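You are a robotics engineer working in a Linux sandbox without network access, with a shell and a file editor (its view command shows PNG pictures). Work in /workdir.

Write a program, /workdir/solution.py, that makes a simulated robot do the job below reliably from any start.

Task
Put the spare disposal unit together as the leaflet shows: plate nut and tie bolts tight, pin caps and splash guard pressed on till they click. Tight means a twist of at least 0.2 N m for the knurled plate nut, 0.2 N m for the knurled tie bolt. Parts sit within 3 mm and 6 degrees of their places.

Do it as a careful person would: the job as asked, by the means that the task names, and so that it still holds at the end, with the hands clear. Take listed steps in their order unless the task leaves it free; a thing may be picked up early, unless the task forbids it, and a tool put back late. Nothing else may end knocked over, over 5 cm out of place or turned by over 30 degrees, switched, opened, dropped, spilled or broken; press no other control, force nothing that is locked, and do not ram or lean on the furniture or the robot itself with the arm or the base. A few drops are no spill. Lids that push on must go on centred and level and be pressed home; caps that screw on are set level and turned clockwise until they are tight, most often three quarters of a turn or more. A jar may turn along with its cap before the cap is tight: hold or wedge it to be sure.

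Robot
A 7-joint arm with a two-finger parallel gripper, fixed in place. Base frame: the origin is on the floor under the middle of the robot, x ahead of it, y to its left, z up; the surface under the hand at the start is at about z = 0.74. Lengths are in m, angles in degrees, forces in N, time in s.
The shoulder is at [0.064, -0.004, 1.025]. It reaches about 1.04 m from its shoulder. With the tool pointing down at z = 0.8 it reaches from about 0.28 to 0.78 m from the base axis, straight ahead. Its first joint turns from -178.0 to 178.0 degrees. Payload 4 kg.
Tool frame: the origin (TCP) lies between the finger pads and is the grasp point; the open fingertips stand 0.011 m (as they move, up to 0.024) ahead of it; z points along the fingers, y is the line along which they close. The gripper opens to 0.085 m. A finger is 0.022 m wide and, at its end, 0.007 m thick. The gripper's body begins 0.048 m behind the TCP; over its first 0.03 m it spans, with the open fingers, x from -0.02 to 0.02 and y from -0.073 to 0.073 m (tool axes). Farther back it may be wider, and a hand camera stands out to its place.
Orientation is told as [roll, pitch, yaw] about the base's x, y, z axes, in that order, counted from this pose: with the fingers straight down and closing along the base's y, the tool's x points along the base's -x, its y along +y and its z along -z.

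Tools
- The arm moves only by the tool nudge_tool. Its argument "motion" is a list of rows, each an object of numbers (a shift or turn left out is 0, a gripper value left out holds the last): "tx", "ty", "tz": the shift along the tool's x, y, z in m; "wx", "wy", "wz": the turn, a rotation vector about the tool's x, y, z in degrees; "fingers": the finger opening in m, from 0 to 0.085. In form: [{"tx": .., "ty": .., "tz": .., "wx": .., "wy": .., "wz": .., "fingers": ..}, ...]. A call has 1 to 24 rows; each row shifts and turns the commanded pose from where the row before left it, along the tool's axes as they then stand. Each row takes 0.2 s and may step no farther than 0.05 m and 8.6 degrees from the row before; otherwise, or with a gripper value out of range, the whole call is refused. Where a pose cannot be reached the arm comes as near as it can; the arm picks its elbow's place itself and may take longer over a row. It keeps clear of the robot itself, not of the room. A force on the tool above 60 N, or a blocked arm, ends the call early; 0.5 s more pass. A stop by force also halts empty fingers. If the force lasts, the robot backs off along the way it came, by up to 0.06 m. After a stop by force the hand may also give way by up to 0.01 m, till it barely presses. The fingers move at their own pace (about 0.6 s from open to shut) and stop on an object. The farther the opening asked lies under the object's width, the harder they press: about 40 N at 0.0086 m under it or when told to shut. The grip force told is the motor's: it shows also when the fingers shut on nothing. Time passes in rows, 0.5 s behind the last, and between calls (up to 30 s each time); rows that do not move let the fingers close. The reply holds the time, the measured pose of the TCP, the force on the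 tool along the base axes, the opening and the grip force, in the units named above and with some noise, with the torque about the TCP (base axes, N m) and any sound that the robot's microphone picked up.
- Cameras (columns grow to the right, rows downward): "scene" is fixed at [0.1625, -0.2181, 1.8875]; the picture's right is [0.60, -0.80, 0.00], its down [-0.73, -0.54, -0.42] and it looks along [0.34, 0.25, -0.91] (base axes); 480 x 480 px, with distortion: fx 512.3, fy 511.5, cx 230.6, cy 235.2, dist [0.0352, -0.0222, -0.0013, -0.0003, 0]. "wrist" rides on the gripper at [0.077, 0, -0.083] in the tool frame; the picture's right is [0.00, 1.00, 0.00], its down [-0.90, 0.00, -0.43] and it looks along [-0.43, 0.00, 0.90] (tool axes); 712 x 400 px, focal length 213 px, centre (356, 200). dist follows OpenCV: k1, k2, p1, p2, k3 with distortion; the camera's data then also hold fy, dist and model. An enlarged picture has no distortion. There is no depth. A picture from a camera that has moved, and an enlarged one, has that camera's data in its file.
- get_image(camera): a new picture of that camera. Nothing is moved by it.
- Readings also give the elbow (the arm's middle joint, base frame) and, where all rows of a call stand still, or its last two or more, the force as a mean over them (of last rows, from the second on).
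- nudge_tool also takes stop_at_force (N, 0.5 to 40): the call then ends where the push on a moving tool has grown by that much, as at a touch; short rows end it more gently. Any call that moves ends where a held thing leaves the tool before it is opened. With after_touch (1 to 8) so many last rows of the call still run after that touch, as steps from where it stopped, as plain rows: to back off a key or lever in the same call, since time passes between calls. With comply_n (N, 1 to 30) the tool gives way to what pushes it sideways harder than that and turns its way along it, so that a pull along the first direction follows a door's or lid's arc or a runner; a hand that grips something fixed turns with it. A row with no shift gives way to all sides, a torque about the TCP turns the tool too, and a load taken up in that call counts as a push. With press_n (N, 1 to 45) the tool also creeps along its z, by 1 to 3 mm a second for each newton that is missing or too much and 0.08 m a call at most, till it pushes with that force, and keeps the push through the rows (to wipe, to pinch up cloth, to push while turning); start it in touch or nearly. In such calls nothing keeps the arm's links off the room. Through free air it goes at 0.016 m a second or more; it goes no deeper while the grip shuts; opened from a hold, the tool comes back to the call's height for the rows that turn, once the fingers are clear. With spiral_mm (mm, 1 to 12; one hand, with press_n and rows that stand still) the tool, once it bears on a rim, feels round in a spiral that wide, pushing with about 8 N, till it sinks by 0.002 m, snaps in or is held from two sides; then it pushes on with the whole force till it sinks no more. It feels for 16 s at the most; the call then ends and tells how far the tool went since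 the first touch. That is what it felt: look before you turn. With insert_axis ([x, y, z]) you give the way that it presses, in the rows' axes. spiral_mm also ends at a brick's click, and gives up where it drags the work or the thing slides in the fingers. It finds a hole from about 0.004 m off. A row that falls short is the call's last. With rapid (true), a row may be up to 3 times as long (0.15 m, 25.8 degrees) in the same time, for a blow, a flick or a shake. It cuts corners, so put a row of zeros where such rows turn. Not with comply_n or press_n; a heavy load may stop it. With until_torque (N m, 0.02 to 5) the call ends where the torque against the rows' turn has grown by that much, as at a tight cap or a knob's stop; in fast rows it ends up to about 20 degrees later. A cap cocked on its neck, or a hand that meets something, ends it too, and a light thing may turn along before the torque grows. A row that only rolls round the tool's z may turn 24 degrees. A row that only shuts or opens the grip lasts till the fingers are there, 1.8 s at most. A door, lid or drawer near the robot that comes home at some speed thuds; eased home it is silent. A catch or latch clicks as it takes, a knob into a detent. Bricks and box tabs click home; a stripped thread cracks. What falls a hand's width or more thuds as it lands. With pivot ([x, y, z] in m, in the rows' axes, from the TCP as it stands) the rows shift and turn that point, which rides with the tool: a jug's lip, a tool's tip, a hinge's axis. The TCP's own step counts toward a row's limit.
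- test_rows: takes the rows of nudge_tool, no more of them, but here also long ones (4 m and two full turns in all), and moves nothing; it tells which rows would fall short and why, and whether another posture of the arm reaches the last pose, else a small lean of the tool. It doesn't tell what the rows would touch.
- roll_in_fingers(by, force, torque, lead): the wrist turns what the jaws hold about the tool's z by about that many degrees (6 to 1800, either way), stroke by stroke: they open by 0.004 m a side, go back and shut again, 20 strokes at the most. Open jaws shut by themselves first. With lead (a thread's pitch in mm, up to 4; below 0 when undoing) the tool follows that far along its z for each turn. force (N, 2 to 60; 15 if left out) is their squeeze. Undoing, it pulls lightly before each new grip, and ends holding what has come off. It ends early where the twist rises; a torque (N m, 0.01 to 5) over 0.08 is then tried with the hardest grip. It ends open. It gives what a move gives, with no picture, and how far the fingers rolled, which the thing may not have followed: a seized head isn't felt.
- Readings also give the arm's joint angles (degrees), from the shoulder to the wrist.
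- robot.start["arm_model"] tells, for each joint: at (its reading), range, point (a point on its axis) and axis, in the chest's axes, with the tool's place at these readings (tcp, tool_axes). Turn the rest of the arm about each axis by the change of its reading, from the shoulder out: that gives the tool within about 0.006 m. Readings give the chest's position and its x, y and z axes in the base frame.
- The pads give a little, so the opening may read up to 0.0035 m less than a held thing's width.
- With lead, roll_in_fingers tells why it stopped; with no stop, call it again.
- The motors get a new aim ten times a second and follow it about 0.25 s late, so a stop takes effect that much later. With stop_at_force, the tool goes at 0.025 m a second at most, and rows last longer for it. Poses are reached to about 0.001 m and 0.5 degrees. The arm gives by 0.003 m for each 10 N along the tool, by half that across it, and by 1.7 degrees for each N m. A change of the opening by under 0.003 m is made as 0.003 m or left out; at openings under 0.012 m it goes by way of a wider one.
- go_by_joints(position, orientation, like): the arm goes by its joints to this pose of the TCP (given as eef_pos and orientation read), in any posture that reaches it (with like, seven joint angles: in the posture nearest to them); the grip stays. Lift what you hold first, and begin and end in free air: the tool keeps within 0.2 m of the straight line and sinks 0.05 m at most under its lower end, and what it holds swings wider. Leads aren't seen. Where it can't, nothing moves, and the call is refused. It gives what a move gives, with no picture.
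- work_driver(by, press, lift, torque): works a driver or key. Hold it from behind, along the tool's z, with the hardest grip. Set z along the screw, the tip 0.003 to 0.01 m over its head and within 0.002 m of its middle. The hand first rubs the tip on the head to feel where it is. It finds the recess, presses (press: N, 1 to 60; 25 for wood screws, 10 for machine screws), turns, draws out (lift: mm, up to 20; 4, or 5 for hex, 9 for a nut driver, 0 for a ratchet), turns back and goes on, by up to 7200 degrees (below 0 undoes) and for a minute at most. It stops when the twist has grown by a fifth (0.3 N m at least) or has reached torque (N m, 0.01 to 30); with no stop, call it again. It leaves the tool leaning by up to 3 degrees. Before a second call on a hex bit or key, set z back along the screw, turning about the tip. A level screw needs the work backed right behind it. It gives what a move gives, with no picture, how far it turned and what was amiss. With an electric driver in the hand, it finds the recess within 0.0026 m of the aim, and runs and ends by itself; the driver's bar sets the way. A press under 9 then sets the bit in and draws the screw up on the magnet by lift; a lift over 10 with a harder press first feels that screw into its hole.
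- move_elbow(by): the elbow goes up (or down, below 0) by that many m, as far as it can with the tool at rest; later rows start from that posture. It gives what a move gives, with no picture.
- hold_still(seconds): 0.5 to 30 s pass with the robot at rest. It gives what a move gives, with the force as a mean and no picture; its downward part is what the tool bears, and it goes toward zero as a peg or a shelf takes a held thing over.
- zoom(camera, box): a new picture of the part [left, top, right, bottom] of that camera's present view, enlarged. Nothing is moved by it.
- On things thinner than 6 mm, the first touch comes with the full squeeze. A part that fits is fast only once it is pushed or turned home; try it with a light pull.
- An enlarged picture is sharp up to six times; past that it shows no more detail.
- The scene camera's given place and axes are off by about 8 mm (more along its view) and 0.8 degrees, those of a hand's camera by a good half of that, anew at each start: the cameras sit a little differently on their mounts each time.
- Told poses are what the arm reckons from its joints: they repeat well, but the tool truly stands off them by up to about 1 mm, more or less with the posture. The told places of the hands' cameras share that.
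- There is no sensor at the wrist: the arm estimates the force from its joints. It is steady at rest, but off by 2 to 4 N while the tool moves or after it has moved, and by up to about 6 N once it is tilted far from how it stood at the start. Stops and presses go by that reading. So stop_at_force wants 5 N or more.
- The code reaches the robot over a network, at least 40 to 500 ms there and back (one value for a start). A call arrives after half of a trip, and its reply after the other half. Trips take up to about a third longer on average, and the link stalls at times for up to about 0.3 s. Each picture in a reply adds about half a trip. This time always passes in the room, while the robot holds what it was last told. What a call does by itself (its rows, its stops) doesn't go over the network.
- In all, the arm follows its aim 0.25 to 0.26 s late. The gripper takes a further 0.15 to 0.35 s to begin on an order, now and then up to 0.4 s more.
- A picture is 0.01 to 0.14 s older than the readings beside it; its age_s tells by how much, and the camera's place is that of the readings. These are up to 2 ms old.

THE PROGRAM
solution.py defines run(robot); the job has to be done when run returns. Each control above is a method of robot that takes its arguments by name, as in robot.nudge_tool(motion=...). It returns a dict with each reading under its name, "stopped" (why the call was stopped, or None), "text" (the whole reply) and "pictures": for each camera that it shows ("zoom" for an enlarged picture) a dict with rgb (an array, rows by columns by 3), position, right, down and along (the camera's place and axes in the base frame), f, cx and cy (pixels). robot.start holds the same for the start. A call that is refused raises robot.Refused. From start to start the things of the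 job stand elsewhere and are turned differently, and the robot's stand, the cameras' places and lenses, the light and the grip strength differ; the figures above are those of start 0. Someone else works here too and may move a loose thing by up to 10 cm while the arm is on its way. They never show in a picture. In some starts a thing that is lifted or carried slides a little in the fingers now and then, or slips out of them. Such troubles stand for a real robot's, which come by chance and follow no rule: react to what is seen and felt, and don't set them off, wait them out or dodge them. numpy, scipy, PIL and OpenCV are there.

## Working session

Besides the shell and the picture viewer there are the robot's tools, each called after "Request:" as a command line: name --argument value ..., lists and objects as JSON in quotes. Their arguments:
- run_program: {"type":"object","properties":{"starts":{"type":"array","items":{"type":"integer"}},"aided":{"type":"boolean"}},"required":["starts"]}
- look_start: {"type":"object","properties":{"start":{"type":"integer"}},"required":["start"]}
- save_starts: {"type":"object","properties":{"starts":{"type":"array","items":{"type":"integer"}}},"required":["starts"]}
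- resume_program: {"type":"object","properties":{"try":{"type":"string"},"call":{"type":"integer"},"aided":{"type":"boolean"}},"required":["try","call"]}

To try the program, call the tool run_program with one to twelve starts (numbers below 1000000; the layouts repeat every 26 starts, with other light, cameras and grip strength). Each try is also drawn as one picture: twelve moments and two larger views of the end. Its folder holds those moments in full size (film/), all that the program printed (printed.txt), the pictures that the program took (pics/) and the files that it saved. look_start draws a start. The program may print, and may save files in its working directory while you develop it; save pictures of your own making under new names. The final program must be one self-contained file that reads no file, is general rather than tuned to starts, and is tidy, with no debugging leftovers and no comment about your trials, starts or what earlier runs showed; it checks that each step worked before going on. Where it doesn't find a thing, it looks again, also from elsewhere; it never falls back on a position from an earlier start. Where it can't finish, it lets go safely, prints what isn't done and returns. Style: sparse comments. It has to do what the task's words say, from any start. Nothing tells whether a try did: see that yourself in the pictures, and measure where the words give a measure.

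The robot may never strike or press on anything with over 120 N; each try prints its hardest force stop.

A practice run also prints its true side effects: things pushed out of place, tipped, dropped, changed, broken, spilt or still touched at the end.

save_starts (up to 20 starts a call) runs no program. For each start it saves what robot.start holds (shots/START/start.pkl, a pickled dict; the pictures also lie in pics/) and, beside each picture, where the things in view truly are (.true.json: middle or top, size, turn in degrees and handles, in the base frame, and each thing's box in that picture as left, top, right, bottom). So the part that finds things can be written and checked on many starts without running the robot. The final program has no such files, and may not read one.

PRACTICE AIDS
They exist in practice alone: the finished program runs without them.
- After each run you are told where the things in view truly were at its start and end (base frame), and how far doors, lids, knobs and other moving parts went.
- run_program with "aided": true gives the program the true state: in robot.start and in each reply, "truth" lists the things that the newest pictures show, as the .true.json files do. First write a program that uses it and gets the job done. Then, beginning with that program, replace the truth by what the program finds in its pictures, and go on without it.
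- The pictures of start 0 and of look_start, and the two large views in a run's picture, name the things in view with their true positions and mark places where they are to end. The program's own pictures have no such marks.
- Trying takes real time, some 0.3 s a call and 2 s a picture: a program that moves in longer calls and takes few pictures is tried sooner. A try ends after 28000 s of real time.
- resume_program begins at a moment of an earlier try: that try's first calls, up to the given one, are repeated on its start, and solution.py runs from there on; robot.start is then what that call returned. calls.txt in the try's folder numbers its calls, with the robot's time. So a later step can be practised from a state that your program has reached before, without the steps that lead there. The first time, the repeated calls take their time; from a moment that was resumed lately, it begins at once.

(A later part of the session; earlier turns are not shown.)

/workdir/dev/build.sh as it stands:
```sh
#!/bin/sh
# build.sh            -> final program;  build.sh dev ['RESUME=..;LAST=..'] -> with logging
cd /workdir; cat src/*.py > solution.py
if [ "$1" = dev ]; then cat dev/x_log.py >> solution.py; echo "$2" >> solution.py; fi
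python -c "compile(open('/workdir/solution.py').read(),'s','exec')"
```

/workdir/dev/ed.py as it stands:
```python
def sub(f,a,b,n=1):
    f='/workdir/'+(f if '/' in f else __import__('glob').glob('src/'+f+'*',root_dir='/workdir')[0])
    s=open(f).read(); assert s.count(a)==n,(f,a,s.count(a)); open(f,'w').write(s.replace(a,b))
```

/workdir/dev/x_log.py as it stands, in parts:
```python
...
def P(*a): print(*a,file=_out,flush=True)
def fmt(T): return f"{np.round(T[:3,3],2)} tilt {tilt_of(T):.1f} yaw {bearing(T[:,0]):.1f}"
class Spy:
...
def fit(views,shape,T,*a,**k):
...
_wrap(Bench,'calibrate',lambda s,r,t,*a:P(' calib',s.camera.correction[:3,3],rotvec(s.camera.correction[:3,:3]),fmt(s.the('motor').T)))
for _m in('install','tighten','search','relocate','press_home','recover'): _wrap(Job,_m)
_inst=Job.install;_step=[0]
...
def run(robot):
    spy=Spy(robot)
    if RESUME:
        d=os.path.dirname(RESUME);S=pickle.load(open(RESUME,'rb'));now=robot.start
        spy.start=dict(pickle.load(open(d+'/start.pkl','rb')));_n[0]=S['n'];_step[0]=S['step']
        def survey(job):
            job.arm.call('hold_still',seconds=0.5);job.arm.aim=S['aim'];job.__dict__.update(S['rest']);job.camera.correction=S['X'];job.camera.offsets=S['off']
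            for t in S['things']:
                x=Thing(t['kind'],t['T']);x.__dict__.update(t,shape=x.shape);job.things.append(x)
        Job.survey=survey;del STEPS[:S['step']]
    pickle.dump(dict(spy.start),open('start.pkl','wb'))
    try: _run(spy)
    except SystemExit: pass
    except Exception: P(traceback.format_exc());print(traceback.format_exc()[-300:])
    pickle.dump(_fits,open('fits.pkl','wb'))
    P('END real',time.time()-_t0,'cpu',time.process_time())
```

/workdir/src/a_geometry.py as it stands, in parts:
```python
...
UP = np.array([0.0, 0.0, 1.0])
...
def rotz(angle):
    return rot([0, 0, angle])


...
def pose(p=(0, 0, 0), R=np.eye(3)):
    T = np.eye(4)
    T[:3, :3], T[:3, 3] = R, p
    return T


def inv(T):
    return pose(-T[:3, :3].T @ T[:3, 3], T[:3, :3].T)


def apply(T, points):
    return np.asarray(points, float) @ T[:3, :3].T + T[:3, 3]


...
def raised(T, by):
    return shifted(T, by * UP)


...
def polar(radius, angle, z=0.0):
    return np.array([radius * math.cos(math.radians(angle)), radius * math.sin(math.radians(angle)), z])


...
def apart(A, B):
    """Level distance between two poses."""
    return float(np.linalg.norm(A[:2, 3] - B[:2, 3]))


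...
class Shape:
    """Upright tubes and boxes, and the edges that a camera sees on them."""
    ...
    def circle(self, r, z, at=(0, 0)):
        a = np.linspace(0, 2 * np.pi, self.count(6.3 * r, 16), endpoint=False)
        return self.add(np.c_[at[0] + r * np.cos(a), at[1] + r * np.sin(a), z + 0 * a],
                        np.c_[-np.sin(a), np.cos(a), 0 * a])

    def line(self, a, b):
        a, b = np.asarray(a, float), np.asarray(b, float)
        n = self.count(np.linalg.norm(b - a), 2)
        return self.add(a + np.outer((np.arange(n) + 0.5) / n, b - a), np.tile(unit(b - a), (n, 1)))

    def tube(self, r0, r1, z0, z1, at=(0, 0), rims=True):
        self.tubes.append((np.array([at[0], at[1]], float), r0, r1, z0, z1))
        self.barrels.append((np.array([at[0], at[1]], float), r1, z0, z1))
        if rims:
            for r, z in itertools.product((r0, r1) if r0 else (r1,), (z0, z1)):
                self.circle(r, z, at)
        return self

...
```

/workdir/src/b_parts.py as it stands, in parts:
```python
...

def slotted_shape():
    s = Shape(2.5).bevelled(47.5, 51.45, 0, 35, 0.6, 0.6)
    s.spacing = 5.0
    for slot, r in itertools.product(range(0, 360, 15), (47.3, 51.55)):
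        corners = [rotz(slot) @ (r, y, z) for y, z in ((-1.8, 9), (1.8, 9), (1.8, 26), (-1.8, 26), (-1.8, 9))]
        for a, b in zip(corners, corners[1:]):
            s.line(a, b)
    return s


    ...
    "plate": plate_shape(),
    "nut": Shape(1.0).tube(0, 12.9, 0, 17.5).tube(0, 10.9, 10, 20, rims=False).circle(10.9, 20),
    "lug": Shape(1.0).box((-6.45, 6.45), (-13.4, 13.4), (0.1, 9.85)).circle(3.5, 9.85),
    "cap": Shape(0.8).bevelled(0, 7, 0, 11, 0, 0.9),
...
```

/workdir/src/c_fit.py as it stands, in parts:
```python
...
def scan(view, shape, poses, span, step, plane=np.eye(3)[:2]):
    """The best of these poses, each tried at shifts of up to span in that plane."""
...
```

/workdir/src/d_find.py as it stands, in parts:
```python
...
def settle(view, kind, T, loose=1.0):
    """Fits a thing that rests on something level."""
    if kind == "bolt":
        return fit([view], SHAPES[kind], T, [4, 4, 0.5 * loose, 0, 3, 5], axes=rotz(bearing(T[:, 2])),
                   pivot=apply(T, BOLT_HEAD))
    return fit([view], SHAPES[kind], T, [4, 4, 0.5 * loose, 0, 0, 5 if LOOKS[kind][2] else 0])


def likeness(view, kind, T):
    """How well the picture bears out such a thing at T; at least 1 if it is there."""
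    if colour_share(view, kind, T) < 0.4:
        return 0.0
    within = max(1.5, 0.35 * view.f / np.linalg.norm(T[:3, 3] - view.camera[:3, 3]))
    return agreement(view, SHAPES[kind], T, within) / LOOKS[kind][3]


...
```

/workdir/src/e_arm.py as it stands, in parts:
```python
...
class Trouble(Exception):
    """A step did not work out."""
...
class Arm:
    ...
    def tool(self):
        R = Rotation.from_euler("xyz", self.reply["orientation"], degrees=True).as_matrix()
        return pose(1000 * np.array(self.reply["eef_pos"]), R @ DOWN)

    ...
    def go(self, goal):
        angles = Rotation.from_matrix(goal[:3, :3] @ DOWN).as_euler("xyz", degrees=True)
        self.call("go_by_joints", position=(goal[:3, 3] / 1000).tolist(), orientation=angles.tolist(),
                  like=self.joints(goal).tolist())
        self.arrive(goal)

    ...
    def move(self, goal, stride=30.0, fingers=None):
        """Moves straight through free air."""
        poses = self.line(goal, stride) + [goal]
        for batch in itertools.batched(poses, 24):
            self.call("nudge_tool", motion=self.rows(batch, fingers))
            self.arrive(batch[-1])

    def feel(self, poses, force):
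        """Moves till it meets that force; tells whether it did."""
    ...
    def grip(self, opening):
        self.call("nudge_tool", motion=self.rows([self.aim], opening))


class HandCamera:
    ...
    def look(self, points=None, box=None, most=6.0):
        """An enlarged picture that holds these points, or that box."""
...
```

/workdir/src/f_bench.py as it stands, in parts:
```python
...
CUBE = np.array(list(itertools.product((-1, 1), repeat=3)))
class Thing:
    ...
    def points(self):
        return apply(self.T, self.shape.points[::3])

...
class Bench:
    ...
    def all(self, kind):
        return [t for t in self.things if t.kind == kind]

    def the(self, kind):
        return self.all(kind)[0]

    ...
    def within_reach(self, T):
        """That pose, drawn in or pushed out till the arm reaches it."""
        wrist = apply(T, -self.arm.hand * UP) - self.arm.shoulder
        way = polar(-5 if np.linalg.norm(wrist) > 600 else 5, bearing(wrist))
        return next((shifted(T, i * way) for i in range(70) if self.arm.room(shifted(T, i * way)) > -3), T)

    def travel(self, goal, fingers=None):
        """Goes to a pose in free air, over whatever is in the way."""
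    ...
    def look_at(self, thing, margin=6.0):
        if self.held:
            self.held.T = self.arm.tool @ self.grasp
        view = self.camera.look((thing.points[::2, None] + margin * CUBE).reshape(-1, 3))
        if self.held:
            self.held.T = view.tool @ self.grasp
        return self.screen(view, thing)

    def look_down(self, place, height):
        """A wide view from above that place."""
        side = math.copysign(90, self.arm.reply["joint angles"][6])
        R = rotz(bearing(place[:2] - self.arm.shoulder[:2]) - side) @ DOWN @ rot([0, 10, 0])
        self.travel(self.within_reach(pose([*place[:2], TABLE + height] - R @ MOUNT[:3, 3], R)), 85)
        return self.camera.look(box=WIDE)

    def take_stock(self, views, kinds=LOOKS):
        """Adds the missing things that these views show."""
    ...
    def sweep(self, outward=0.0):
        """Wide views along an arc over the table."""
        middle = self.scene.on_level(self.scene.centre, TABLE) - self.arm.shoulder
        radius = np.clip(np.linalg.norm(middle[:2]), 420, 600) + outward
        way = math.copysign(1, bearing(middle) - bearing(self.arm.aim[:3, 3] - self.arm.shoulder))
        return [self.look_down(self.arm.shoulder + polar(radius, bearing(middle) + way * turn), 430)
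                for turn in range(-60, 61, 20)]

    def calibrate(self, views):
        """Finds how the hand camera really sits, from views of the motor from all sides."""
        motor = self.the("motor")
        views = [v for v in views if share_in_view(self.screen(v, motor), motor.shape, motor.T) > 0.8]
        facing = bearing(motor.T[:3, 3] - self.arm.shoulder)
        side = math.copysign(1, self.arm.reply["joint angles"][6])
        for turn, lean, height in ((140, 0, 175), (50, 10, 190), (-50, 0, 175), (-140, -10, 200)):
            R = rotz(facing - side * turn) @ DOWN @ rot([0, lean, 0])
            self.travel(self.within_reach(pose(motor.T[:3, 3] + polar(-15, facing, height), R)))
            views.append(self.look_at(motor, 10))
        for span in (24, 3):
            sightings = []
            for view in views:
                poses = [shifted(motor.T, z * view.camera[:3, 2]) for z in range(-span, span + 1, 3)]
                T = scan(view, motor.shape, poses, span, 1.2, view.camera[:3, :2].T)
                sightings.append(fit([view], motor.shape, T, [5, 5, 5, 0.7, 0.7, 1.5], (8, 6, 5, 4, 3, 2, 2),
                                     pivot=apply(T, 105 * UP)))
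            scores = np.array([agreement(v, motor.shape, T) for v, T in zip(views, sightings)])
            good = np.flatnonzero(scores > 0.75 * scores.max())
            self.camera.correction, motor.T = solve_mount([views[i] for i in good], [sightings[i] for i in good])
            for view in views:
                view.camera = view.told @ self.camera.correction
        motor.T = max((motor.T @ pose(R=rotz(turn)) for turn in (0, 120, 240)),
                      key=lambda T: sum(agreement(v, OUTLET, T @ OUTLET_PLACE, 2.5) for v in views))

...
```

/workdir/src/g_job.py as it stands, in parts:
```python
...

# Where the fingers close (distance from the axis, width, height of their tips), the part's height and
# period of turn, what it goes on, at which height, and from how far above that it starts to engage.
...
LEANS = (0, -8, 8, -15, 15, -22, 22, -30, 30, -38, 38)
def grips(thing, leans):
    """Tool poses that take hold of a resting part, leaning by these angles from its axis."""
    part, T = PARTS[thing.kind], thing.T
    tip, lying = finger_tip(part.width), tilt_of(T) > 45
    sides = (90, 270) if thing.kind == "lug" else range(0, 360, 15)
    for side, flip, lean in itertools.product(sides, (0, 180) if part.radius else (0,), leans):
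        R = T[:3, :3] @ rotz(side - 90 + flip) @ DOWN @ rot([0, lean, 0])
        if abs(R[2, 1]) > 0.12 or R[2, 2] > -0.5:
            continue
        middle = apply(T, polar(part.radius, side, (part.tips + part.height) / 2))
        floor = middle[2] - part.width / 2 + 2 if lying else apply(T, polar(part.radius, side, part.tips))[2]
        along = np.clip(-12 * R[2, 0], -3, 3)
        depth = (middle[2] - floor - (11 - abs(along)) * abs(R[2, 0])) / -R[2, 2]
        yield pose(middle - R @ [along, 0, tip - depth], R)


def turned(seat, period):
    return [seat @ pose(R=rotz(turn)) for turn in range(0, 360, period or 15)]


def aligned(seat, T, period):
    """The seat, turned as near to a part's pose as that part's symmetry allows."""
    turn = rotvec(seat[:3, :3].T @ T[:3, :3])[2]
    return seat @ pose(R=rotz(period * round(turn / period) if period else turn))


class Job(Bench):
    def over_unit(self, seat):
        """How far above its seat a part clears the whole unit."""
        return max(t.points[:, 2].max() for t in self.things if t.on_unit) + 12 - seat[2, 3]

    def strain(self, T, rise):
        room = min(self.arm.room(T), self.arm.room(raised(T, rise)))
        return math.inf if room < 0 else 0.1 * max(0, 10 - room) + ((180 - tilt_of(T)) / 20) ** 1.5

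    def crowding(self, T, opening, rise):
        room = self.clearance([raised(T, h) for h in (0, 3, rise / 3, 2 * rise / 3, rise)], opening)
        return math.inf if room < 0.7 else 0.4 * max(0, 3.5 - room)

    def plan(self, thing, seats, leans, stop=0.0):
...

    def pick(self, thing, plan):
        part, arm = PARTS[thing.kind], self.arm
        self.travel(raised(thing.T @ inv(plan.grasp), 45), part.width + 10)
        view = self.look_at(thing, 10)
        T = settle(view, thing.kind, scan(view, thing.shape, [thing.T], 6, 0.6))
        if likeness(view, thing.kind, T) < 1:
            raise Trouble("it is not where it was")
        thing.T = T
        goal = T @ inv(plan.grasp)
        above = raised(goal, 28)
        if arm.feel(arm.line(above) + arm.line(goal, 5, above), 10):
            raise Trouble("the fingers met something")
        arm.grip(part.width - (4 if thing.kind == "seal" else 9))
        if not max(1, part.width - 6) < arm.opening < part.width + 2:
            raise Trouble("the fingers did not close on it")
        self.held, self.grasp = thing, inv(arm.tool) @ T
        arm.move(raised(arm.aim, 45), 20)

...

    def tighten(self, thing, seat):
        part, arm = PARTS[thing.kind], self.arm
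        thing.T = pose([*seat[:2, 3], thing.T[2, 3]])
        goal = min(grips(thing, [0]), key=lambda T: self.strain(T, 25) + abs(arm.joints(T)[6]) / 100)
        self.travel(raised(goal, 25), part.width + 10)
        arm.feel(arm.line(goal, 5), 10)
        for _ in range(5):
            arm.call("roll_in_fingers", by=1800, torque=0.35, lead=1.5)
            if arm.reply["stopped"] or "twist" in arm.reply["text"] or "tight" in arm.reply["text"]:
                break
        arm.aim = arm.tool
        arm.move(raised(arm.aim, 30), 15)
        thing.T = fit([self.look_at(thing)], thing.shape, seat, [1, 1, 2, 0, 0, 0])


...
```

```bash
cd /workdir/dev; python - <<'E'
from ed import sub
sub('b_','''    "nut": Shape(1.0).tube(0, 12.9, 0, 17.5).tube(0, 10.9, 10, 20, rims=False).circle(10.9, 20),
''','''    "nut": nut_shape(),
''')
sub('b_','''def slotted_shape():''','''def nut_shape():
    s = Shape(1.0).tube(0, 12.5, 0, 17.5, rims=False).tube(0, 10.8, 0, 20, rims=False)
    s.barrels = [(np.zeros(2), 12.95, 1, 17.5)]
    return s.circle(12.6, 0.5).circle(12.7, 17.8).circle(10.8, 20)


def slotted_shape():''')
sub('f_','''        view = self.camera.look((thing.points[::2, None] + margin * CUBE).reshape(-1, 3))
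''','''        points = (thing.points[::2, None] + margin * CUBE).reshape(-1, 3)
        view = self.camera.look(points, most=2.8 if thing.kind == "nut" else 6.0)
''')
sub('f_','''    def calibrate(self, views):''','''    def search(self, kind, near):
        """Looks for a missing thing from above a place, from round it, and then all over the table."""
        count, motor = len(self.all(kind)), self.the("motor").middle
        places = [] if near is None else [near] + [near + polar(110, a) for a in (0, 120, 240)]
        for place in places + [motor + polar(170, a) for a in range(0, 360, 72)]:
            self.take_stock([self.look_down(place, 330)], [kind])
            if len(self.all(kind)) > count:
                return
        for outward in (-90, 60):
            self.take_stock(self.sweep(outward), [kind])
            if len(self.all(kind)) > count:
                return
        raise Trouble("it was not found")

    def calibrate(self, views):''')
s=open('../src/g_job.py').read()
a=s.index('# Where the fingers');b=s.index('Plan = ')
s=s[:a]+'''# Where the fingers close (distance from the axis, width, height of their tips), the part's height and period
# of turn, what it goes on and at which height, and how far above that it starts to engage and is let go.
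Part = namedtuple("Part", "name radius width tips height period base seat entry release")
PARTS = {
    "seal": Part("shaft seal", 0, 30, 1.5, 8, 0, "motor", 85.5, 36.5, 0),
    "plate": Part("turning plate", 0, 28, 5.5, 22, 180, "motor", 93.5, 28.5, 0),
    "nut": Part("plate nut", 0, 26, 8, 20, 0, "motor", 108.6, 13.5, 9),
    "lug": Part("swivel lug", 0, 26.8, 2, 10, 180, "plate", 4, 18, 0),
    "cap": Part("pin cap", 0, 14, 3, 11, 0, "plate", 14.3, 8, 0),
    "ring": Part("slotted ring", 48.9, 5.3, 22, 35, 15, "motor", 85.5, 19.5, 0),
    "gasket": Part("gasket", 56.4, 11.2, 1.8, 5.5, 0, "motor", 105, 15.5, 14.2),
    "hopper": Part("hopper", 39.8, 6.4, 64, 86, 120, "motor", 110.5, 13.5, 0),
    "bolt": Part("tie bolt", 0, 25, 75, 88, 0, "hopper", -14, 68, 6),
    "mount": Part("mounting ring", 48.9, 13.4, 4, 9, 0, "hopper", 54, 32, 28.6),
    "guard": Part("splash guard", 33.2, 30.6, 6, 16, 45, "hopper", 75, 11, 0),
}
'''+s[b:]
a=s.index('    def pick(self')
s=s[:a]+'''    def lose(self, thing, why):
        self.things.remove(thing)
        self.lost[thing.kind], self.held = thing.middle, None
        raise Trouble(why)

    def pick(self, thing, plan):
        part, arm = PARTS[thing.kind], self.arm
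        self.travel(raised(thing.T @ inv(plan.grasp), 45), part.width + 10)
        view = self.look_at(thing, 10)
        T = settle(view, thing.kind, scan(view, thing.shape, [thing.T], 6, 0.6))
        if likeness(view, thing.kind, T) < 1:
            self.lose(thing, "it is not where it was")
        thing.T = T
        goal = T @ inv(plan.grasp)
        above = raised(goal, 28)
        if arm.feel(arm.line(above) + arm.line(goal, 5, above), 10):
            self.lose(thing, "the fingers met something")
        arm.grip(part.width - (4 if thing.kind == "seal" else 9))
        self.held, self.grasp = thing, inv(arm.tool) @ T
        if not self.holds():
            self.lose(thing, "the fingers did not close on it")
        arm.move(raised(arm.aim, 45), 20)

    def holds(self):
        width = PARTS[self.held.kind].width
        return max(1, width - 7) < self.arm.opening < width + 3 and self.arm.reply["gripper_force"] > 2

    def check_grasp(self):
        """Sees how the held part sits in the fingers."""
        thing = self.held
        if not self.holds():
            raise Trouble("it slipped out of the fingers")
        view = self.look_at(thing)
        axes, pivot = view.tool[:3, :3], apply(view.tool, 18 * UP)
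        turns = range(-12, 13, 2) if thing.kind == "plate" else [0]
        T = scan(view, thing.shape, [thing.T @ pose(R=rotz(a)) for a in turns], 1.5, 0.3, axes[:, :2].T)
        T = fit([view], thing.shape, T, [1, 0.5, 1, 1, 2, 1], (8, 6, 4, 3, 2, 2), axes, pivot)
        self.grasp, thing.T = inv(view.tool) @ T, T

    def seat_of(self, base, local):
        """Where a seat is, as seen from the hand's present place."""
        return fit([self.look_at(base)], base.shape, base.T, [0.4, 0.4, 0.4, 0, 0, 0], (4, 3, 2, 2)) @ local

    def release(self, rise):
        thing, arm = self.held, self.arm
        thing.T, self.held = arm.tool @ self.grasp, None
        arm.grip(PARTS[thing.kind].width + 8)
        arm.move(raised(arm.aim, rise), 15)

    def recover(self):
        arm = self.arm
        if self.held and not self.holds():
            self.held.T = arm.tool @ self.grasp
            self.things.remove(self.held)
            self.lost[self.held.kind], self.held = self.held.middle, None
        if not self.held:
            arm.grip(arm.opening + 12)
        arm.move(self.within_reach(raised(arm.aim, 40)), 15)

    def install(self, kind, place):
        for attempt in range(4):
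            try:
                return self.attempt(kind, place)
            except Trouble:
                self.recover()
                if self.held:
                    raise
        raise Trouble("gave up")

    def attempt(self, kind, place):
        part, arm = PARTS[kind], self.arm
        base, local = self.the(part.base), pose([*place[:2], part.seat])
        leans = [*range(-110, 11, 10), *range(70, 111, 10)] if kind == "bolt" else LEANS
        if all(t.on_unit for t in self.all(kind)):
            self.search(kind, self.lost.get(kind))
        thing = min((t for t in self.all(kind) if not t.on_unit), key=lambda t: apart(t.T, base.T))
        plan = self.plan(thing, turned(base.T @ local, part.period), leans, part.release)
        if plan is None:
            raise Trouble("no grasp")
        self.pick(thing, plan)
        rise = self.over_unit(plan.seat)
        self.travel(raised(plan.seat, rise) @ inv(self.grasp))
        arm.move(raised(plan.seat, part.entry + 8) @ inv(self.grasp), 20)
        self.check_grasp()
        seat = aligned(self.seat_of(base, local), thing.T, part.period)
        goal = seat @ inv(self.grasp)
        arm.move(raised(goal, part.entry + 3))
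        arm.feel(arm.line(raised(goal, part.release if kind in ("gasket", "mount") else 0), 2), 7)
        if kind in ("cap", "guard"):
            arm.feel(arm.line(raised(goal, -14), 1.2), 28)
        print("DEPTH", kind, (arm.tool[:3, 3] - goal[:3, 3]).round(2))
        self.release(30)
        thing.on_unit = True
        if part.release == 0 or kind in ("gasket", "mount"):
            thing.T = seat
        view = self.look_at(thing)
        thing.T = fit([view], thing.shape, thing.T, [1, 1, 2, 1, 1, 2 if part.period else 0])
        if kind in ("nut", "bolt"):
            self.tighten(thing, seat)
'''+s[s.index('\n    def tighten'):]
s=s.replace('''class Job(Bench):
''','''class Job(Bench):
    def __init__(self, robot):
        super().__init__(robot)
        self.lost = {}

''').replace(''' or "twist" in arm.reply["text"] or "tight" in arm.reply["text"]''','')
s=s.replace('''else range(0, 360, 15)
    for side''','''else np.arange(0, 360, 15) + 7.5 * (thing.kind == "plate")
    for side''')
open('../src/g_job.py','w').write(s)
sub('dev/x_log.py',"('install','tighten',","('install','attempt','tighten',")
sub('dev/x_log.py',"def fmt(T)","_print=print;print=P\ndef fmt(T)")
sub('dev/x_log.py',";print(traceback.format_exc()[-300:])",";_print(traceback.format_exc()[-100:])")
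E
./build.sh dev
```

```text
(no output)
```

Request:
run_program --starts '[0,4,7]' --aided true

```text
start 0: the program crashed; ended at 3 s after 1 calls; force stops 0; side effects: none; picture: runs/011_start0/film.png
truly, at the start (base frame, m): shaft seal middle [0.337, 0.489, 0.744], turned 115.0 degrees; turning plate middle [0.603, 0.298, 0.751], turned -171.0 degrees; swivel lug middle [0.382, 0.075, 0.745], turned -40.0 degrees; swivel lug middle [0.354, 0.37, 0.745], turned -10.0 degrees; slotted ring middle [0.451, 0.419, 0.757], turned 179.0 degrees; green gasket middle [0.605, 0.46, 0.755], turned -100.0 degrees; black hopper middle [0.637, -0.054, 0.783], turned -172.0 degrees; mounting ring middle [0.435, -0.316, 0.744], turned -5.0 degrees; knurled plate nut middle [0.691, 0.164, 0.75], turned 135.0 degrees; splash guard middle [0.613, -0.303, 0.748], turned 148.0 degrees; red pin cap middle [0.486, 0.315, 0.745], turned -180.0 degrees; red pin cap middle [0.43, 0.537, 0.745], turned 90.0 degrees; knurled tie bolt middle [0.506, -0.093, 0.748], turned 137.0 degrees; knurled tie bolt middle [0.525, -0.03, 0.748], turned -25.0 degrees; knurled tie bolt middle [0.432, -0.198, 0.748], turned -140.0 degrees; disposal unit motor middle [0.511, 0.145, 0.802], turned -90.0 degrees
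truly, at the end (base frame, m): shaft seal middle [0.337, 0.489, 0.744], turned 115.0 degrees; turning plate middle [0.603, 0.298, 0.751], turned -171.0 degrees; swivel lug middle [0.382, 0.075, 0.745], turned -40.0 degrees; swivel lug middle [0.354, 0.37, 0.745], turned -10.0 degrees; slotted ring middle [0.451, 0.419, 0.757], turned 179.0 degrees; green gasket middle [0.605, 0.46, 0.755], turned -100.0 degrees; black hopper middle [0.637, -0.054, 0.783], turned -172.0 degrees; mounting ring middle [0.435, -0.316, 0.744], turned -5.0 degrees; knurled plate nut middle [0.691, 0.164, 0.75], turned 135.0 degrees; splash guard middle [0.613, -0.303, 0.748], turned 148.0 degrees; red pin cap middle [0.486, 0.315, 0.745], turned -180.0 degrees; red pin cap middle [0.43, 0.537, 0.745], turned 90.0 degrees; knurled tie bolt middle [0.506, -0.093, 0.748], turned 137.0 degrees; knurled tie bolt middle [0.525, -0.03, 0.748], turned -25.0 degrees; knurled tie bolt middle [0.432, -0.198, 0.748], turned -140.0 degrees
reach(pose([*place[:2], TABLE + height] - R @ MOUNT[:3, 3], R)), 85)
    ~~~~~~~~~~~^^^^^^^^^^^^^^^^^^^^^^^^^^^^^^^^^^^^^^^^^^^^^^^^^^^^^^^^^^^^^^^^^^^^^^^^^^^^^^^^^
  File "solution.py", line 912, in travel
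    arm.go(b)
    ~~~~~~^^^
  File "solution.py", line 769, in go
    self.call("go_by_joints", position=(goal[:3, 3] / 1000).tolist(), orientation=angles.tolist(),
    ~~~~~~~~~^^^^^^^^^^^^^^^^^^^^^^^^^^^^^^^^^^^^^^^^^^^^^^^^^^^^^^^^^^^^^^^^^^^^^^^^^^^^^^^^^^^^^
              like=self.joints(goal).tolist())
              ^^^^^^^^^^^^^^^^^^^^^^^^^^^^^^^^
  File "solution.py", line 738, in call
    self.reply = getattr(self.robot, name)(**arguments)
                 ~~~~~~~~~~~~~~~~~~~~~~~~~^^^^^^^^^^^^^
  File "solution.py", line 1259, in f
    P(f"   #{_n[0]} t={r['clock']:.0f} {o} {a or ''} -> {np.round(1000*np.array(r['eef_pos']),1)} F{r['force']} w={r['grip_width']*1000:.1f}/{r['gripper_force']:.0f} j3={r['joint angles'][2]:.0f} j7={r['joint angles'][6]:.0f}",'| '.join(extra).replace(": the force on the tool changed by as much as was asked; the commanded pose now lies on the row's line, as far along as the tool got",' (force)')[:400],'STOP' if r['stopped'] else '')
    ~^^^^^^^^^^^^^^^^^^^^^^^^^^^^^^^^^^^^^^^^^^^^^^^^^^^^^^^^^^^^^^^^^^^^^^^^^^^^^^^^^^^^^^^^^^^^^^^^^^^^^^^^^^^^^^^^^^^^^^^^^^^^^^^^^^^^^^^^^^^^^^^^^^^^^^^^^^^^^^^^^^^^^^^^^^^^^^^^^^^^^^^^^^^^^^^^^^^^^^^^^^^^^^^^^^^^^^^^^^^^^^^^^^^^^^^^^^^^^^^^^^^^^^^^^^^^^^^^^^^^^^^^^^^^^^^^^^^^^^^^^^^^^^^^^^^^^^^^^^^^^^^^^^^^^^^^^^^^^^^^^^^^^^^^^^^^^^^^^^^^^^^^^^^^^^^^^^^^^^^^^^^^^^^^^^^^^^^^^^^^^^^^^^^^^^^^^^^^^^^^^^^^^^^^^^^^^^^^^^^^^^^^^^^^^^^
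  File "solution.py", line 1244, in P
    def P(*a): print(*a,file=_out,flush=True)
               ~~~~~^^^^^^^^^^^^^^^^^^^^^^^^^
TypeError: P() got an unexpected keyword argument 'file'

During handling of the above exception, another exception occurred:

Traceback (most recent call last):
  File "solution.py", line 1330, in run
    except Exception: P(traceback.format_exc());_print(traceback.format_exc()[-100:])
                      ~^^^^^^^^^^^^^^^^^^^^^^^^
  File "solution.py", line 1244, in P
    def P(*a): print(*a,file=_out,flush=True)
               ~~~~~^^^^^^^^^^^^^^^^^^^^^^^^^
TypeError: P() got an unexpected keyword argument 'file'

start 4: the program crashed; ended at 3 s after 1 calls; force stops 0; side effects: none; picture: runs/011_start4/film.png
truly, at the start (base frame, m): shaft seal middle [0.525, 0.582, 0.744], turned -114.0 degrees; turning plate middle [0.607, 0.311, 0.751], turned -95.0 degrees; swivel lug middle [0.453, 0.326, 0.745], turned -45.0 degrees; swivel lug middle [0.465, 0.105, 0.745], turned 85.0 degrees; slotted ring middle [0.558, 0.468, 0.757], turned -84.0 degrees; green gasket middle [0.708, 0.456, 0.755], turned -83.0 degrees; black hopper middle [0.701, -0.042, 0.783], turned -5.0 degrees; mounting ring middle [0.481, -0.317, 0.744], turned -45.0 degrees; knurled plate nut middle [0.743, 0.194, 0.75], turned 61.0 degrees; splash guard middle [0.679, -0.251, 0.748], turned -120.0 degrees; red pin cap middle [0.622, 0.566, 0.745], turned 154.0 degrees; red pin cap middle [0.428, 0.411, 0.745], turned 42.0 degrees; knurled tie bolt middle [0.426, -0.114, 0.748], turned 162.0 degrees; knurled tie bolt middle [0.565, -0.166, 0.748], turned -28.0 degrees; knurled tie bolt middle [0.569, -0.041, 0.748], turned 11.0 degrees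; bolt block middle [0.48, -0.05, 0.76], turned -90.0 degrees
truly, at the end (base frame, m): shaft seal middle [0.525, 0.582, 0.744], turned -114.0 degrees; turning plate middle [0.607, 0.311, 0.751], turned -95.0 degrees; swivel lug middle [0.453, 0.326, 0.745], turned -45.0 degrees; swivel lug middle [0.465, 0.105, 0.745], turned 85.0 degrees; slotted ring middle [0.558, 0.468, 0.757], turned -84.0 degrees; green gasket middle [0.708, 0.456, 0.755], turned -83.0 degrees; black hopper middle [0.701, -0.042, 0.783], turned -5.0 degrees; mounting ring middle [0.481, -0.317, 0.744], turned -45.0 degrees; knurled plate nut middle [0.743, 0.194, 0.75], turned 61.0 degrees; splash guard middle [0.679, -0.251, 0.748], turned -120.0 degrees; red pin cap middle [0.622, 0.566, 0.745], turned 154.0 degrees; red pin cap middle [0.428, 0.411, 0.745], turned 42.0 degrees; knurled tie bolt middle [0.426, -0.114, 0.748], turned 162.0 degrees; knurled tie bolt middle [0.565, -0.166, 0.748], turned -28.0 degrees; knurled tie bolt middle [0.569, -0.041, 0.748], turned 11.0 degrees; bolt block middle [0.48, -0.05, 0.76], turned -90.0 degrees
reach(pose([*place[:2], TABLE + height] - R @ MOUNT[:3, 3], R)), 85)
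    ~~~~~~~~~~~^^^^^^^^^^^^^^^^^^^^^^^^^^^^^^^^^^^^^^^^^^^^^^^^^^^^^^^^^^^^^^^^^^^^^^^^^^^^^^^^^
  File "solution.py", line 912, in travel
    arm.go(b)
    ~~~~~~^^^
  File "solution.py", line 769, in go
    self.call("go_by_joints", position=(goal[:3, 3] / 1000).tolist(), orientation=angles.tolist(),
    ~~~~~~~~~^^^^^^^^^^^^^^^^^^^^^^^^^^^^^^^^^^^^^^^^^^^^^^^^^^^^^^^^^^^^^^^^^^^^^^^^^^^^^^^^^^^^^
              like=self.joints(goal).tolist())
              ^^^^^^^^^^^^^^^^^^^^^^^^^^^^^^^^
  File "solution.py", line 738, in call
    self.reply = getattr(self.robot, name)(**arguments)
                 ~~~~~~~~~~~~~~~~~~~~~~~~~^^^^^^^^^^^^^
  File "solution.py", line 1259, in f
    P(f"   #{_n[0]} t={r['clock']:.0f} {o} {a or ''} -> {np.round(1000*np.array(r['eef_pos']),1)} F{r['force']} w={r['grip_width']*1000:.1f}/{r['gripper_force']:.0f} j3={r['joint angles'][2]:.0f} j7={r['joint angles'][6]:.0f}",'| '.join(extra).replace(": the force on the tool changed by as much as was asked; the commanded pose now lies on the row's line, as far along as the tool got",' (force)')[:400],'STOP' if r['stopped'] else '')
    ~^^^^^^^^^^^^^^^^^^^^^^^^^^^^^^^^^^^^^^^^^^^^^^^^^^^^^^^^^^^^^^^^^^^^^^^^^^^^^^^^^^^^^^^^^^^^^^^^^^^^^^^^^^^^^^^^^^^^^^^^^^^^^^^^^^^^^^^^^^^^^^^^^^^^^^^^^^^^^^^^^^^^^^^^^^^^^^^^^^^^^^^^^^^^^^^^^^^^^^^^^^^^^^^^^^^^^^^^^^^^^^^^^^^^^^^^^^^^^^^^^^^^^^^^^^^^^^^^^^^^^^^^^^^^^^^^^^^^^^^^^^^^^^^^^^^^^^^^^^^^^^^^^^^^^^^^^^^^^^^^^^^^^^^^^^^^^^^^^^^^^^^^^^^^^^^^^^^^^^^^^^^^^^^^^^^^^^^^^^^^^^^^^^^^^^^^^^^^^^^^^^^^^^^^^^^^^^^^^^^^^^^^^^^^^^^
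  File "solution.py", line 1244, in P
    def P(*a): print(*a,file=_out,flush=True)
               ~~~~~^^^^^^^^^^^^^^^^^^^^^^^^^
TypeError: P() got an unexpected keyword argument 'file'

During handling of the above exception, another exception occurred:

Traceback (most recent call last):
  File "solution.py", line 1330, in run
    except Exception: P(traceback.format_exc());_print(traceback.format_exc()[-100:])
                      ~^^^^^^^^^^^^^^^^^^^^^^^^
  File "solution.py", line 1244, in P
    def P(*a): print(*a,file=_out,flush=True)
               ~~~~~^^^^^^^^^^^^^^^^^^^^^^^^^
TypeError: P() got an unexpected keyword argument 'file'

start 7: the program crashed; ended at 4 s after 1 calls; force stops 0; side effects: none; picture: runs/011_start7/film.png
truly, at the start (base frame, m): shaft seal middle [0.43, 0.124, 0.744], turned 80.0 degrees; turning plate middle [0.51, 0.209, 0.751], turned -92.0 degrees; swivel lug middle [0.377, 0.043, 0.745], turned -95.0 degrees; swivel lug middle [0.429, 0.073, 0.745], turned -174.0 degrees; slotted ring middle [0.5, 0.412, 0.757], turned -9.0 degrees; green gasket middle [0.65, 0.287, 0.755], turned -94.0 degrees; black hopper middle [0.764, -0.16, 0.783], turned 103.0 degrees; mounting ring middle [0.496, -0.41, 0.744], turned 6.0 degrees; knurled plate nut middle [0.415, 0.177, 0.75], turned 134.0 degrees; splash guard middle [0.716, -0.398, 0.748], turned -65.0 degrees; red pin cap middle [0.409, 0.439, 0.745], turned -60.0 degrees; red pin cap middle [0.418, 0.255, 0.745], turned -35.0 degrees; knurled tie bolt middle [0.379, -0.35, 0.748], turned 67.0 degrees; knurled tie bolt middle [0.42, -0.04, 0.748], turned 127.0 degrees; knurled tie bolt middle [0.534, -0.297, 0.748], turned 166.0 degrees; bolt block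 middle [0.43, -0.2, 0.76], turned -90.0 degrees
truly, at the end (base frame, m): shaft seal middle [0.43, 0.124, 0.744], turned 80.0 degrees; turning plate middle [0.51, 0.209, 0.751], turned -92.0 degrees; swivel lug middle [0.377, 0.043, 0.745], turned -95.0 degrees; swivel lug middle [0.429, 0.073, 0.745], turned -174.0 degrees; slotted ring middle [0.5, 0.412, 0.757], turned -9.0 degrees; green gasket middle [0.65, 0.287, 0.755], turned -94.0 degrees; black hopper middle [0.764, -0.16, 0.783], turned 103.0 degrees; mounting ring middle [0.496, -0.41, 0.744], turned 6.0 degrees; knurled plate nut middle [0.415, 0.177, 0.75], turned 134.0 degrees; splash guard middle [0.716, -0.398, 0.748], turned -65.0 degrees; red pin cap middle [0.409, 0.439, 0.745], turned -60.0 degrees; red pin cap middle [0.418, 0.255, 0.745], turned -35.0 degrees; knurled tie bolt middle [0.379, -0.35, 0.748], turned 67.0 degrees; knurled tie bolt middle [0.42, -0.04, 0.748], turned 127.0 degrees; knurled tie bolt middle [0.534, -0.297, 0.748], turned 166.0 degrees; bolt block middle [0.43, -0.2, 0.76], turned -90.0 degrees
reach(pose([*place[:2], TABLE + height] - R @ MOUNT[:3, 3], R)), 85)
    ~~~~~~~~~~~^^^^^^^^^^^^^^^^^^^^^^^^^^^^^^^^^^^^^^^^^^^^^^^^^^^^^^^^^^^^^^^^^^^^^^^^^^^^^^^^^
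  File "solution.py", line 912, in travel
    arm.go(b)
    ~~~~~~^^^
  File "solution.py", line 769, in go
    self.call("go_by_joints", position=(goal[:3, 3] / 1000).tolist(), orientation=angles.tolist(),
    ~~~~~~~~~^^^^^^^^^^^^^^^^^^^^^^^^^^^^^^^^^^^^^^^^^^^^^^^^^^^^^^^^^^^^^^^^^^^^^^^^^^^^^^^^^^^^^
              like=self.joints(goal).tolist())
              ^^^^^^^^^^^^^^^^^^^^^^^^^^^^^^^^
  File "solution.py", line 738, in call
    self.reply = getattr(self.robot, name)(**arguments)
                 ~~~~~~~~~~~~~~~~~~~~~~~~~^^^^^^^^^^^^^
  File "solution.py", line 1259, in f
    P(f"   #{_n[0]} t={r['clock']:.0f} {o} {a or ''} -> {np.round(1000*np.array(r['eef_pos']),1)} F{r['force']} w={r['grip_width']*1000:.1f}/{r['gripper_force']:.0f} j3={r['joint angles'][2]:.0f} j7={r['joint angles'][6]:.0f}",'| '.join(extra).replace(": the force on the tool changed by as much as was asked; the commanded pose now lies on the row's line, as far along as the tool got",' (force)')[:400],'STOP' if r['stopped'] else '')
    ~^^^^^^^^^^^^^^^^^^^^^^^^^^^^^^^^^^^^^^^^^^^^^^^^^^^^^^^^^^^^^^^^^^^^^^^^^^^^^^^^^^^^^^^^^^^^^^^^^^^^^^^^^^^^^^^^^^^^^^^^^^^^^^^^^^^^^^^^^^^^^^^^^^^^^^^^^^^^^^^^^^^^^^^^^^^^^^^^^^^^^^^^^^^^^^^^^^^^^^^^^^^^^^^^^^^^^^^^^^^^^^^^^^^^^^^^^^^^^^^^^^^^^^^^^^^^^^^^^^^^^^^^^^^^^^^^^^^^^^^^^^^^^^^^^^^^^^^^^^^^^^^^^^^^^^^^^^^^^^^^^^^^^^^^^^^^^^^^^^^^^^^^^^^^^^^^^^^^^^^^^^^^^^^^^^^^^^^^^^^^^^^^^^^^^^^^^^^^^^^^^^^^^^^^^^^^^^^^^^^^^^^^^^^^^^^
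  File "solution.py", line 1244, in P
    def P(*a): print(*a,file=_out,flush=True)
               ~~~~~^^^^^^^^^^^^^^^^^^^^^^^^^
TypeError: P() got an unexpected keyword argument 'file'

During handling of the above exception, another exception occurred:

Traceback (most recent call last):
  File "solution.py", line 1330, in run
    except Exception: P(traceback.format_exc());_print(traceback.format_exc()[-100:])
                      ~^^^^^^^^^^^^^^^^^^^^^^^^
  File "solution.py", line 1244, in P
    def P(*a): print(*a,file=_out,flush=True)
               ~~~~~^^^^^^^^^^^^^^^^^^^^^^^^^
TypeError: P() got an unexpected keyword argument 'file'
```

```bash
cd /workdir && ls . src dev runs && cat dev/build.sh dev/x_log.py && wc -l src/*
```

```text
.:
dev
mont.py
pics
runs
shots
solution.py
src
start0

dev:
X0.npy
ba0.py
build.sh
cal8.pkl
ed.py
exp1.py
exp2.py
lib.py
meas.py
meas2.py
meas3.py
t1.py
t2.py
t_find.py
x_cal.py
x_log.py
x_survey.py

runs:
002_start0
003_start0
004_start0
005_start0
006_start2
007_start0
007_start1
007_start12
007_start14
007_start18
007_start19
007_start2
007_start3
007_start5
007_start8
008_start0
008_start19
008_start2
008_start4
008_start7
008_start9
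009_start0
010_start0
011_start0
011_start4
011_start7

src:
a_geometry.py
b_parts.py
c_fit.py
d_find.py
e_arm.py
f_bench.py
g_job.py
#!/bin/sh
# build.sh            -> final program;  build.sh dev ['RESUME=..;LAST=..'] -> with logging
cd /workdir; cat src/*.py > solution.py
if [ "$1" = dev ]; then cat dev/x_log.py >> solution.py; echo "$2" >> solution.py; fi
python -c "compile(open('/workdir/solution.py').read(),'s','exec')"


# ================= development logging (not part of the final program)
import pickle,time,sys,traceback,os
np.set_printoptions(precision=2,suppress=True,linewidth=200)
_out=open('out.txt','w');_n=[0];_truth=[[]];_t0=time.time()
def P(*a): print(*a,file=_out,flush=True)
_print=print;print=P
def fmt(T): return f"{np.round(T[:3,3],2)} tilt {tilt_of(T):.1f} yaw {bearing(T[:,0]):.1f}"
class Spy:
    def __init__(s,r): s.r=r;s.start=r.start;s.Refused=r.Refused
    def __getattr__(s,name):
        def f(**a):
            try: r=getattr(s.r,name)(**a)
            except s.r.Refused as e: P('   REFUSED',name,e);raise
            _n[0]+=1
            if r.get('truth'): _truth[0]=r['truth']
            if name not in('zoom','get_image'):
                m=a.pop('motion',None);a=a if name!='go_by_joints' else {}
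                o=(f"{len(m)} rows"+(f" f={m[0]['fingers']*1000:.1f}" if 'fingers' in m[0] else '') if m else name)
                extra=[l for l in r['text'].split('\n') if l.split(':')[0] not in('clock','eef_pos','orientation','force','torque','grip_width','gripper_force','joint angles','elbow','chest position','chest axes','mean force','truth',"joints allow a turn about the tool's z of") and l.strip()]
                P(f"   #{_n[0]} t={r['clock']:.0f} {o} {a or ''} -> {np.round(1000*np.array(r['eef_pos']),1)} F{r['force']} w={r['grip_width']*1000:.1f}/{r['gripper_force']:.0f} j3={r['joint angles'][2]:.0f} j7={r['joint angles'][6]:.0f}",'| '.join(extra).replace(": the force on the tool changed by as much as was asked; the commanded pose now lies on the row's line, as far along as the tool got",' (force)')[:400],'STOP' if r['stopped'] else '')
            return r
        return f
def _draw(v,sh,T):
    im=v.rgb.copy();Pn,uv,n=v.outline(sh,T)
    if len(Pn):
        d,w=v.match(uv,n,3)
        for p,ok in zip(uv,(abs(d)<1.5)&(w>.4)):
            cv2.circle(im,tuple(int(x) for x in np.round(p*8)),8,(0,255,0) if ok else (255,0,255),-1,cv2.LINE_AA,3)
    return im
_fit=fit;_fits=[]
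def fit(views,shape,T,*a,**k):
    R=_fit(views,shape,T,*a,**k)
    st=[f.name for f in traceback.extract_stack()]
    if 'take_stock' not in st and 'calibrate' not in st and 'detect' not in st:
        kind=next((k for k,s in SHAPES.items() if s is shape),'?');v=views[-1]
        who=[s for s in st if s not in('fit','settle','wrapped','<listcomp>','<genexpr>','<lambda>')][-1]
        ag=agreement(v,shape,R,max(1.5,0.35*v.f/np.linalg.norm(R[:3,3]-v.camera[:3,3])))
        A=v.tool[:3,:3]
        P(f" fit#{_n[0]} {who} {kind} {fmt(R)} d={R[:3,3]-T[:3,3]} tool d={(R[:3,3]-T[:3,3])@A} r={rotvec(R[:3,:3]@T[:3,:3].T)@A} ag={ag:.2f} n={len(v.outline(shape,R)[0])}")
        im=_draw(v,shape,R);cv2.putText(im,f"{_n[0]} {who} {kind} {ag:.2f}",(5,20),0,.7,(255,255,0),2)
        cv2.imwrite(f"f{_n[0]:03d}_{kind}.jpg",im[...,::-1])
        _fits.append(dict(png=cv2.imencode('.png',v.rgb)[1],n=_n[0],who=who,kind=kind,T0=T,T=R,camera=v.camera,tool=v.tool,f=v.f,centre=v.centre,screens=[(next((k for k,s in SHAPES.items() if s is x[0]),'fingers'),x[1]) for x in v.screens],opening=_job[0].arm.opening))
    return R
_job=[None]
def _wrap(cls,name,after=None):
    if not hasattr(cls,name): return
    f=getattr(cls,name)
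    def wrapped(self,*a,**k):
        _job[0]=self;t=time.time()
        if not after: P(f"== {name}",*[getattr(x,'kind',x) for x in a if isinstance(x,(str,Thing,int,float))],f'(call {_n[0]}, real {time.time()-_t0:.0f})')
        try: r=f(self,*a,**k)
        except Trouble as e: P(' TROUBLE in',name,e);raise
        if after: after(self,r,time.time()-t,*a)
        return r
    setattr(cls,name,wrapped)
def _plan(self,r,t,thing,*a):
    if r is None: return P(f' plan {thing.kind} None {t:.1f}s')
    a,b=thing.T@inv(r.grasp),r.seat@inv(r.grasp)
    P(f' plan {thing.kind} {fmt(thing.T)} pick lean {180-tilt_of(a):.0f} q={self.arm.joints(a).round()} place lean {180-tilt_of(b):.0f} q={np.round(self.arm.joints(b) if self.arm.joints(b) is not None else 0)} {t:.1f}s')
def _stock(self,r,t,*a):
    new=[x for x in self.things if not hasattr(x,'told')]
    for x in new: x.told=1
    P(f' stock {t:.1f}s',*[f"{x.kind}{np.round(x.middle).astype(int)}" for x in new],'missing',self.missing())
_wrap(Job,'plan',_plan);_wrap(Bench,'take_stock',_stock)
_wrap(Bench,'calibrate',lambda s,r,t,*a:P(' calib',s.camera.correction[:3,3],rotvec(s.camera.correction[:3,:3]),fmt(s.the('motor').T)))
for _m in('install','attempt','tighten','search','relocate','press_home','recover'): _wrap(Job,_m)
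_inst=Job.install;_step=[0]
def _state(job): return dict(things=[dict(t.__dict__,shape=None) for t in job.things],X=job.camera.correction,off=job.camera.offsets,aim=job.arm.aim,step=_step[0],n=_n[0],rest={k:v for k,v in job.__dict__.items() if k not in('arm','camera','scene','things','held')})
def _install(self,*a,**k):
    pickle.dump(_state(self),open(f'state{_n[0]}.pkl','wb'))
    if _step[0]>=LAST: raise SystemExit
    r=_inst(self,*a,**k);_step[0]+=1
    P(' truth',[(np.round(1000*np.array(t['centre'])).tolist(),t.get('turn_deg',t.get('yaw'))) for t in _truth[0] if PARTS[a[0]].name in t['name']])
    return r
Job.install=_install
RESUME=None;LAST=99
_run=run
def run(robot):
    spy=Spy(robot)
    if RESUME:
        d=os.path.dirname(RESUME);S=pickle.load(open(RESUME,'rb'));now=robot.start
        spy.start=dict(pickle.load(open(d+'/start.pkl','rb')));_n[0]=S['n'];_step[0]=S['step']
        def survey(job):
            job.arm.call('hold_still',seconds=0.5);job.arm.aim=S['aim'];job.__dict__.update(S['rest']);job.camera.correction=S['X'];job.camera.offsets=S['off']
            for t in S['things']:
                x=Thing(t['kind'],t['T']);x.__dict__.update(t,shape=x.shape);job.things.append(x)
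        Job.survey=survey;del STEPS[:S['step']]
    pickle.dump(dict(spy.start),open('start.pkl','wb'))
    try: _run(spy)
    except SystemExit: pass
    except Exception: P(traceback.format_exc());_print(traceback.format_exc()[-100:])
    pickle.dump(_fits,open('fits.pkl','wb'))
    P('END real',time.time()-_t0,'cpu',time.process_time())
  184 src/a_geometry.py
  154 src/b_parts.py
  188 src/c_fit.py
  151 src/d_find.py
  147 src/e_arm.py
  192 src/f_bench.py
  221 src/g_job.py
 1237 total
```

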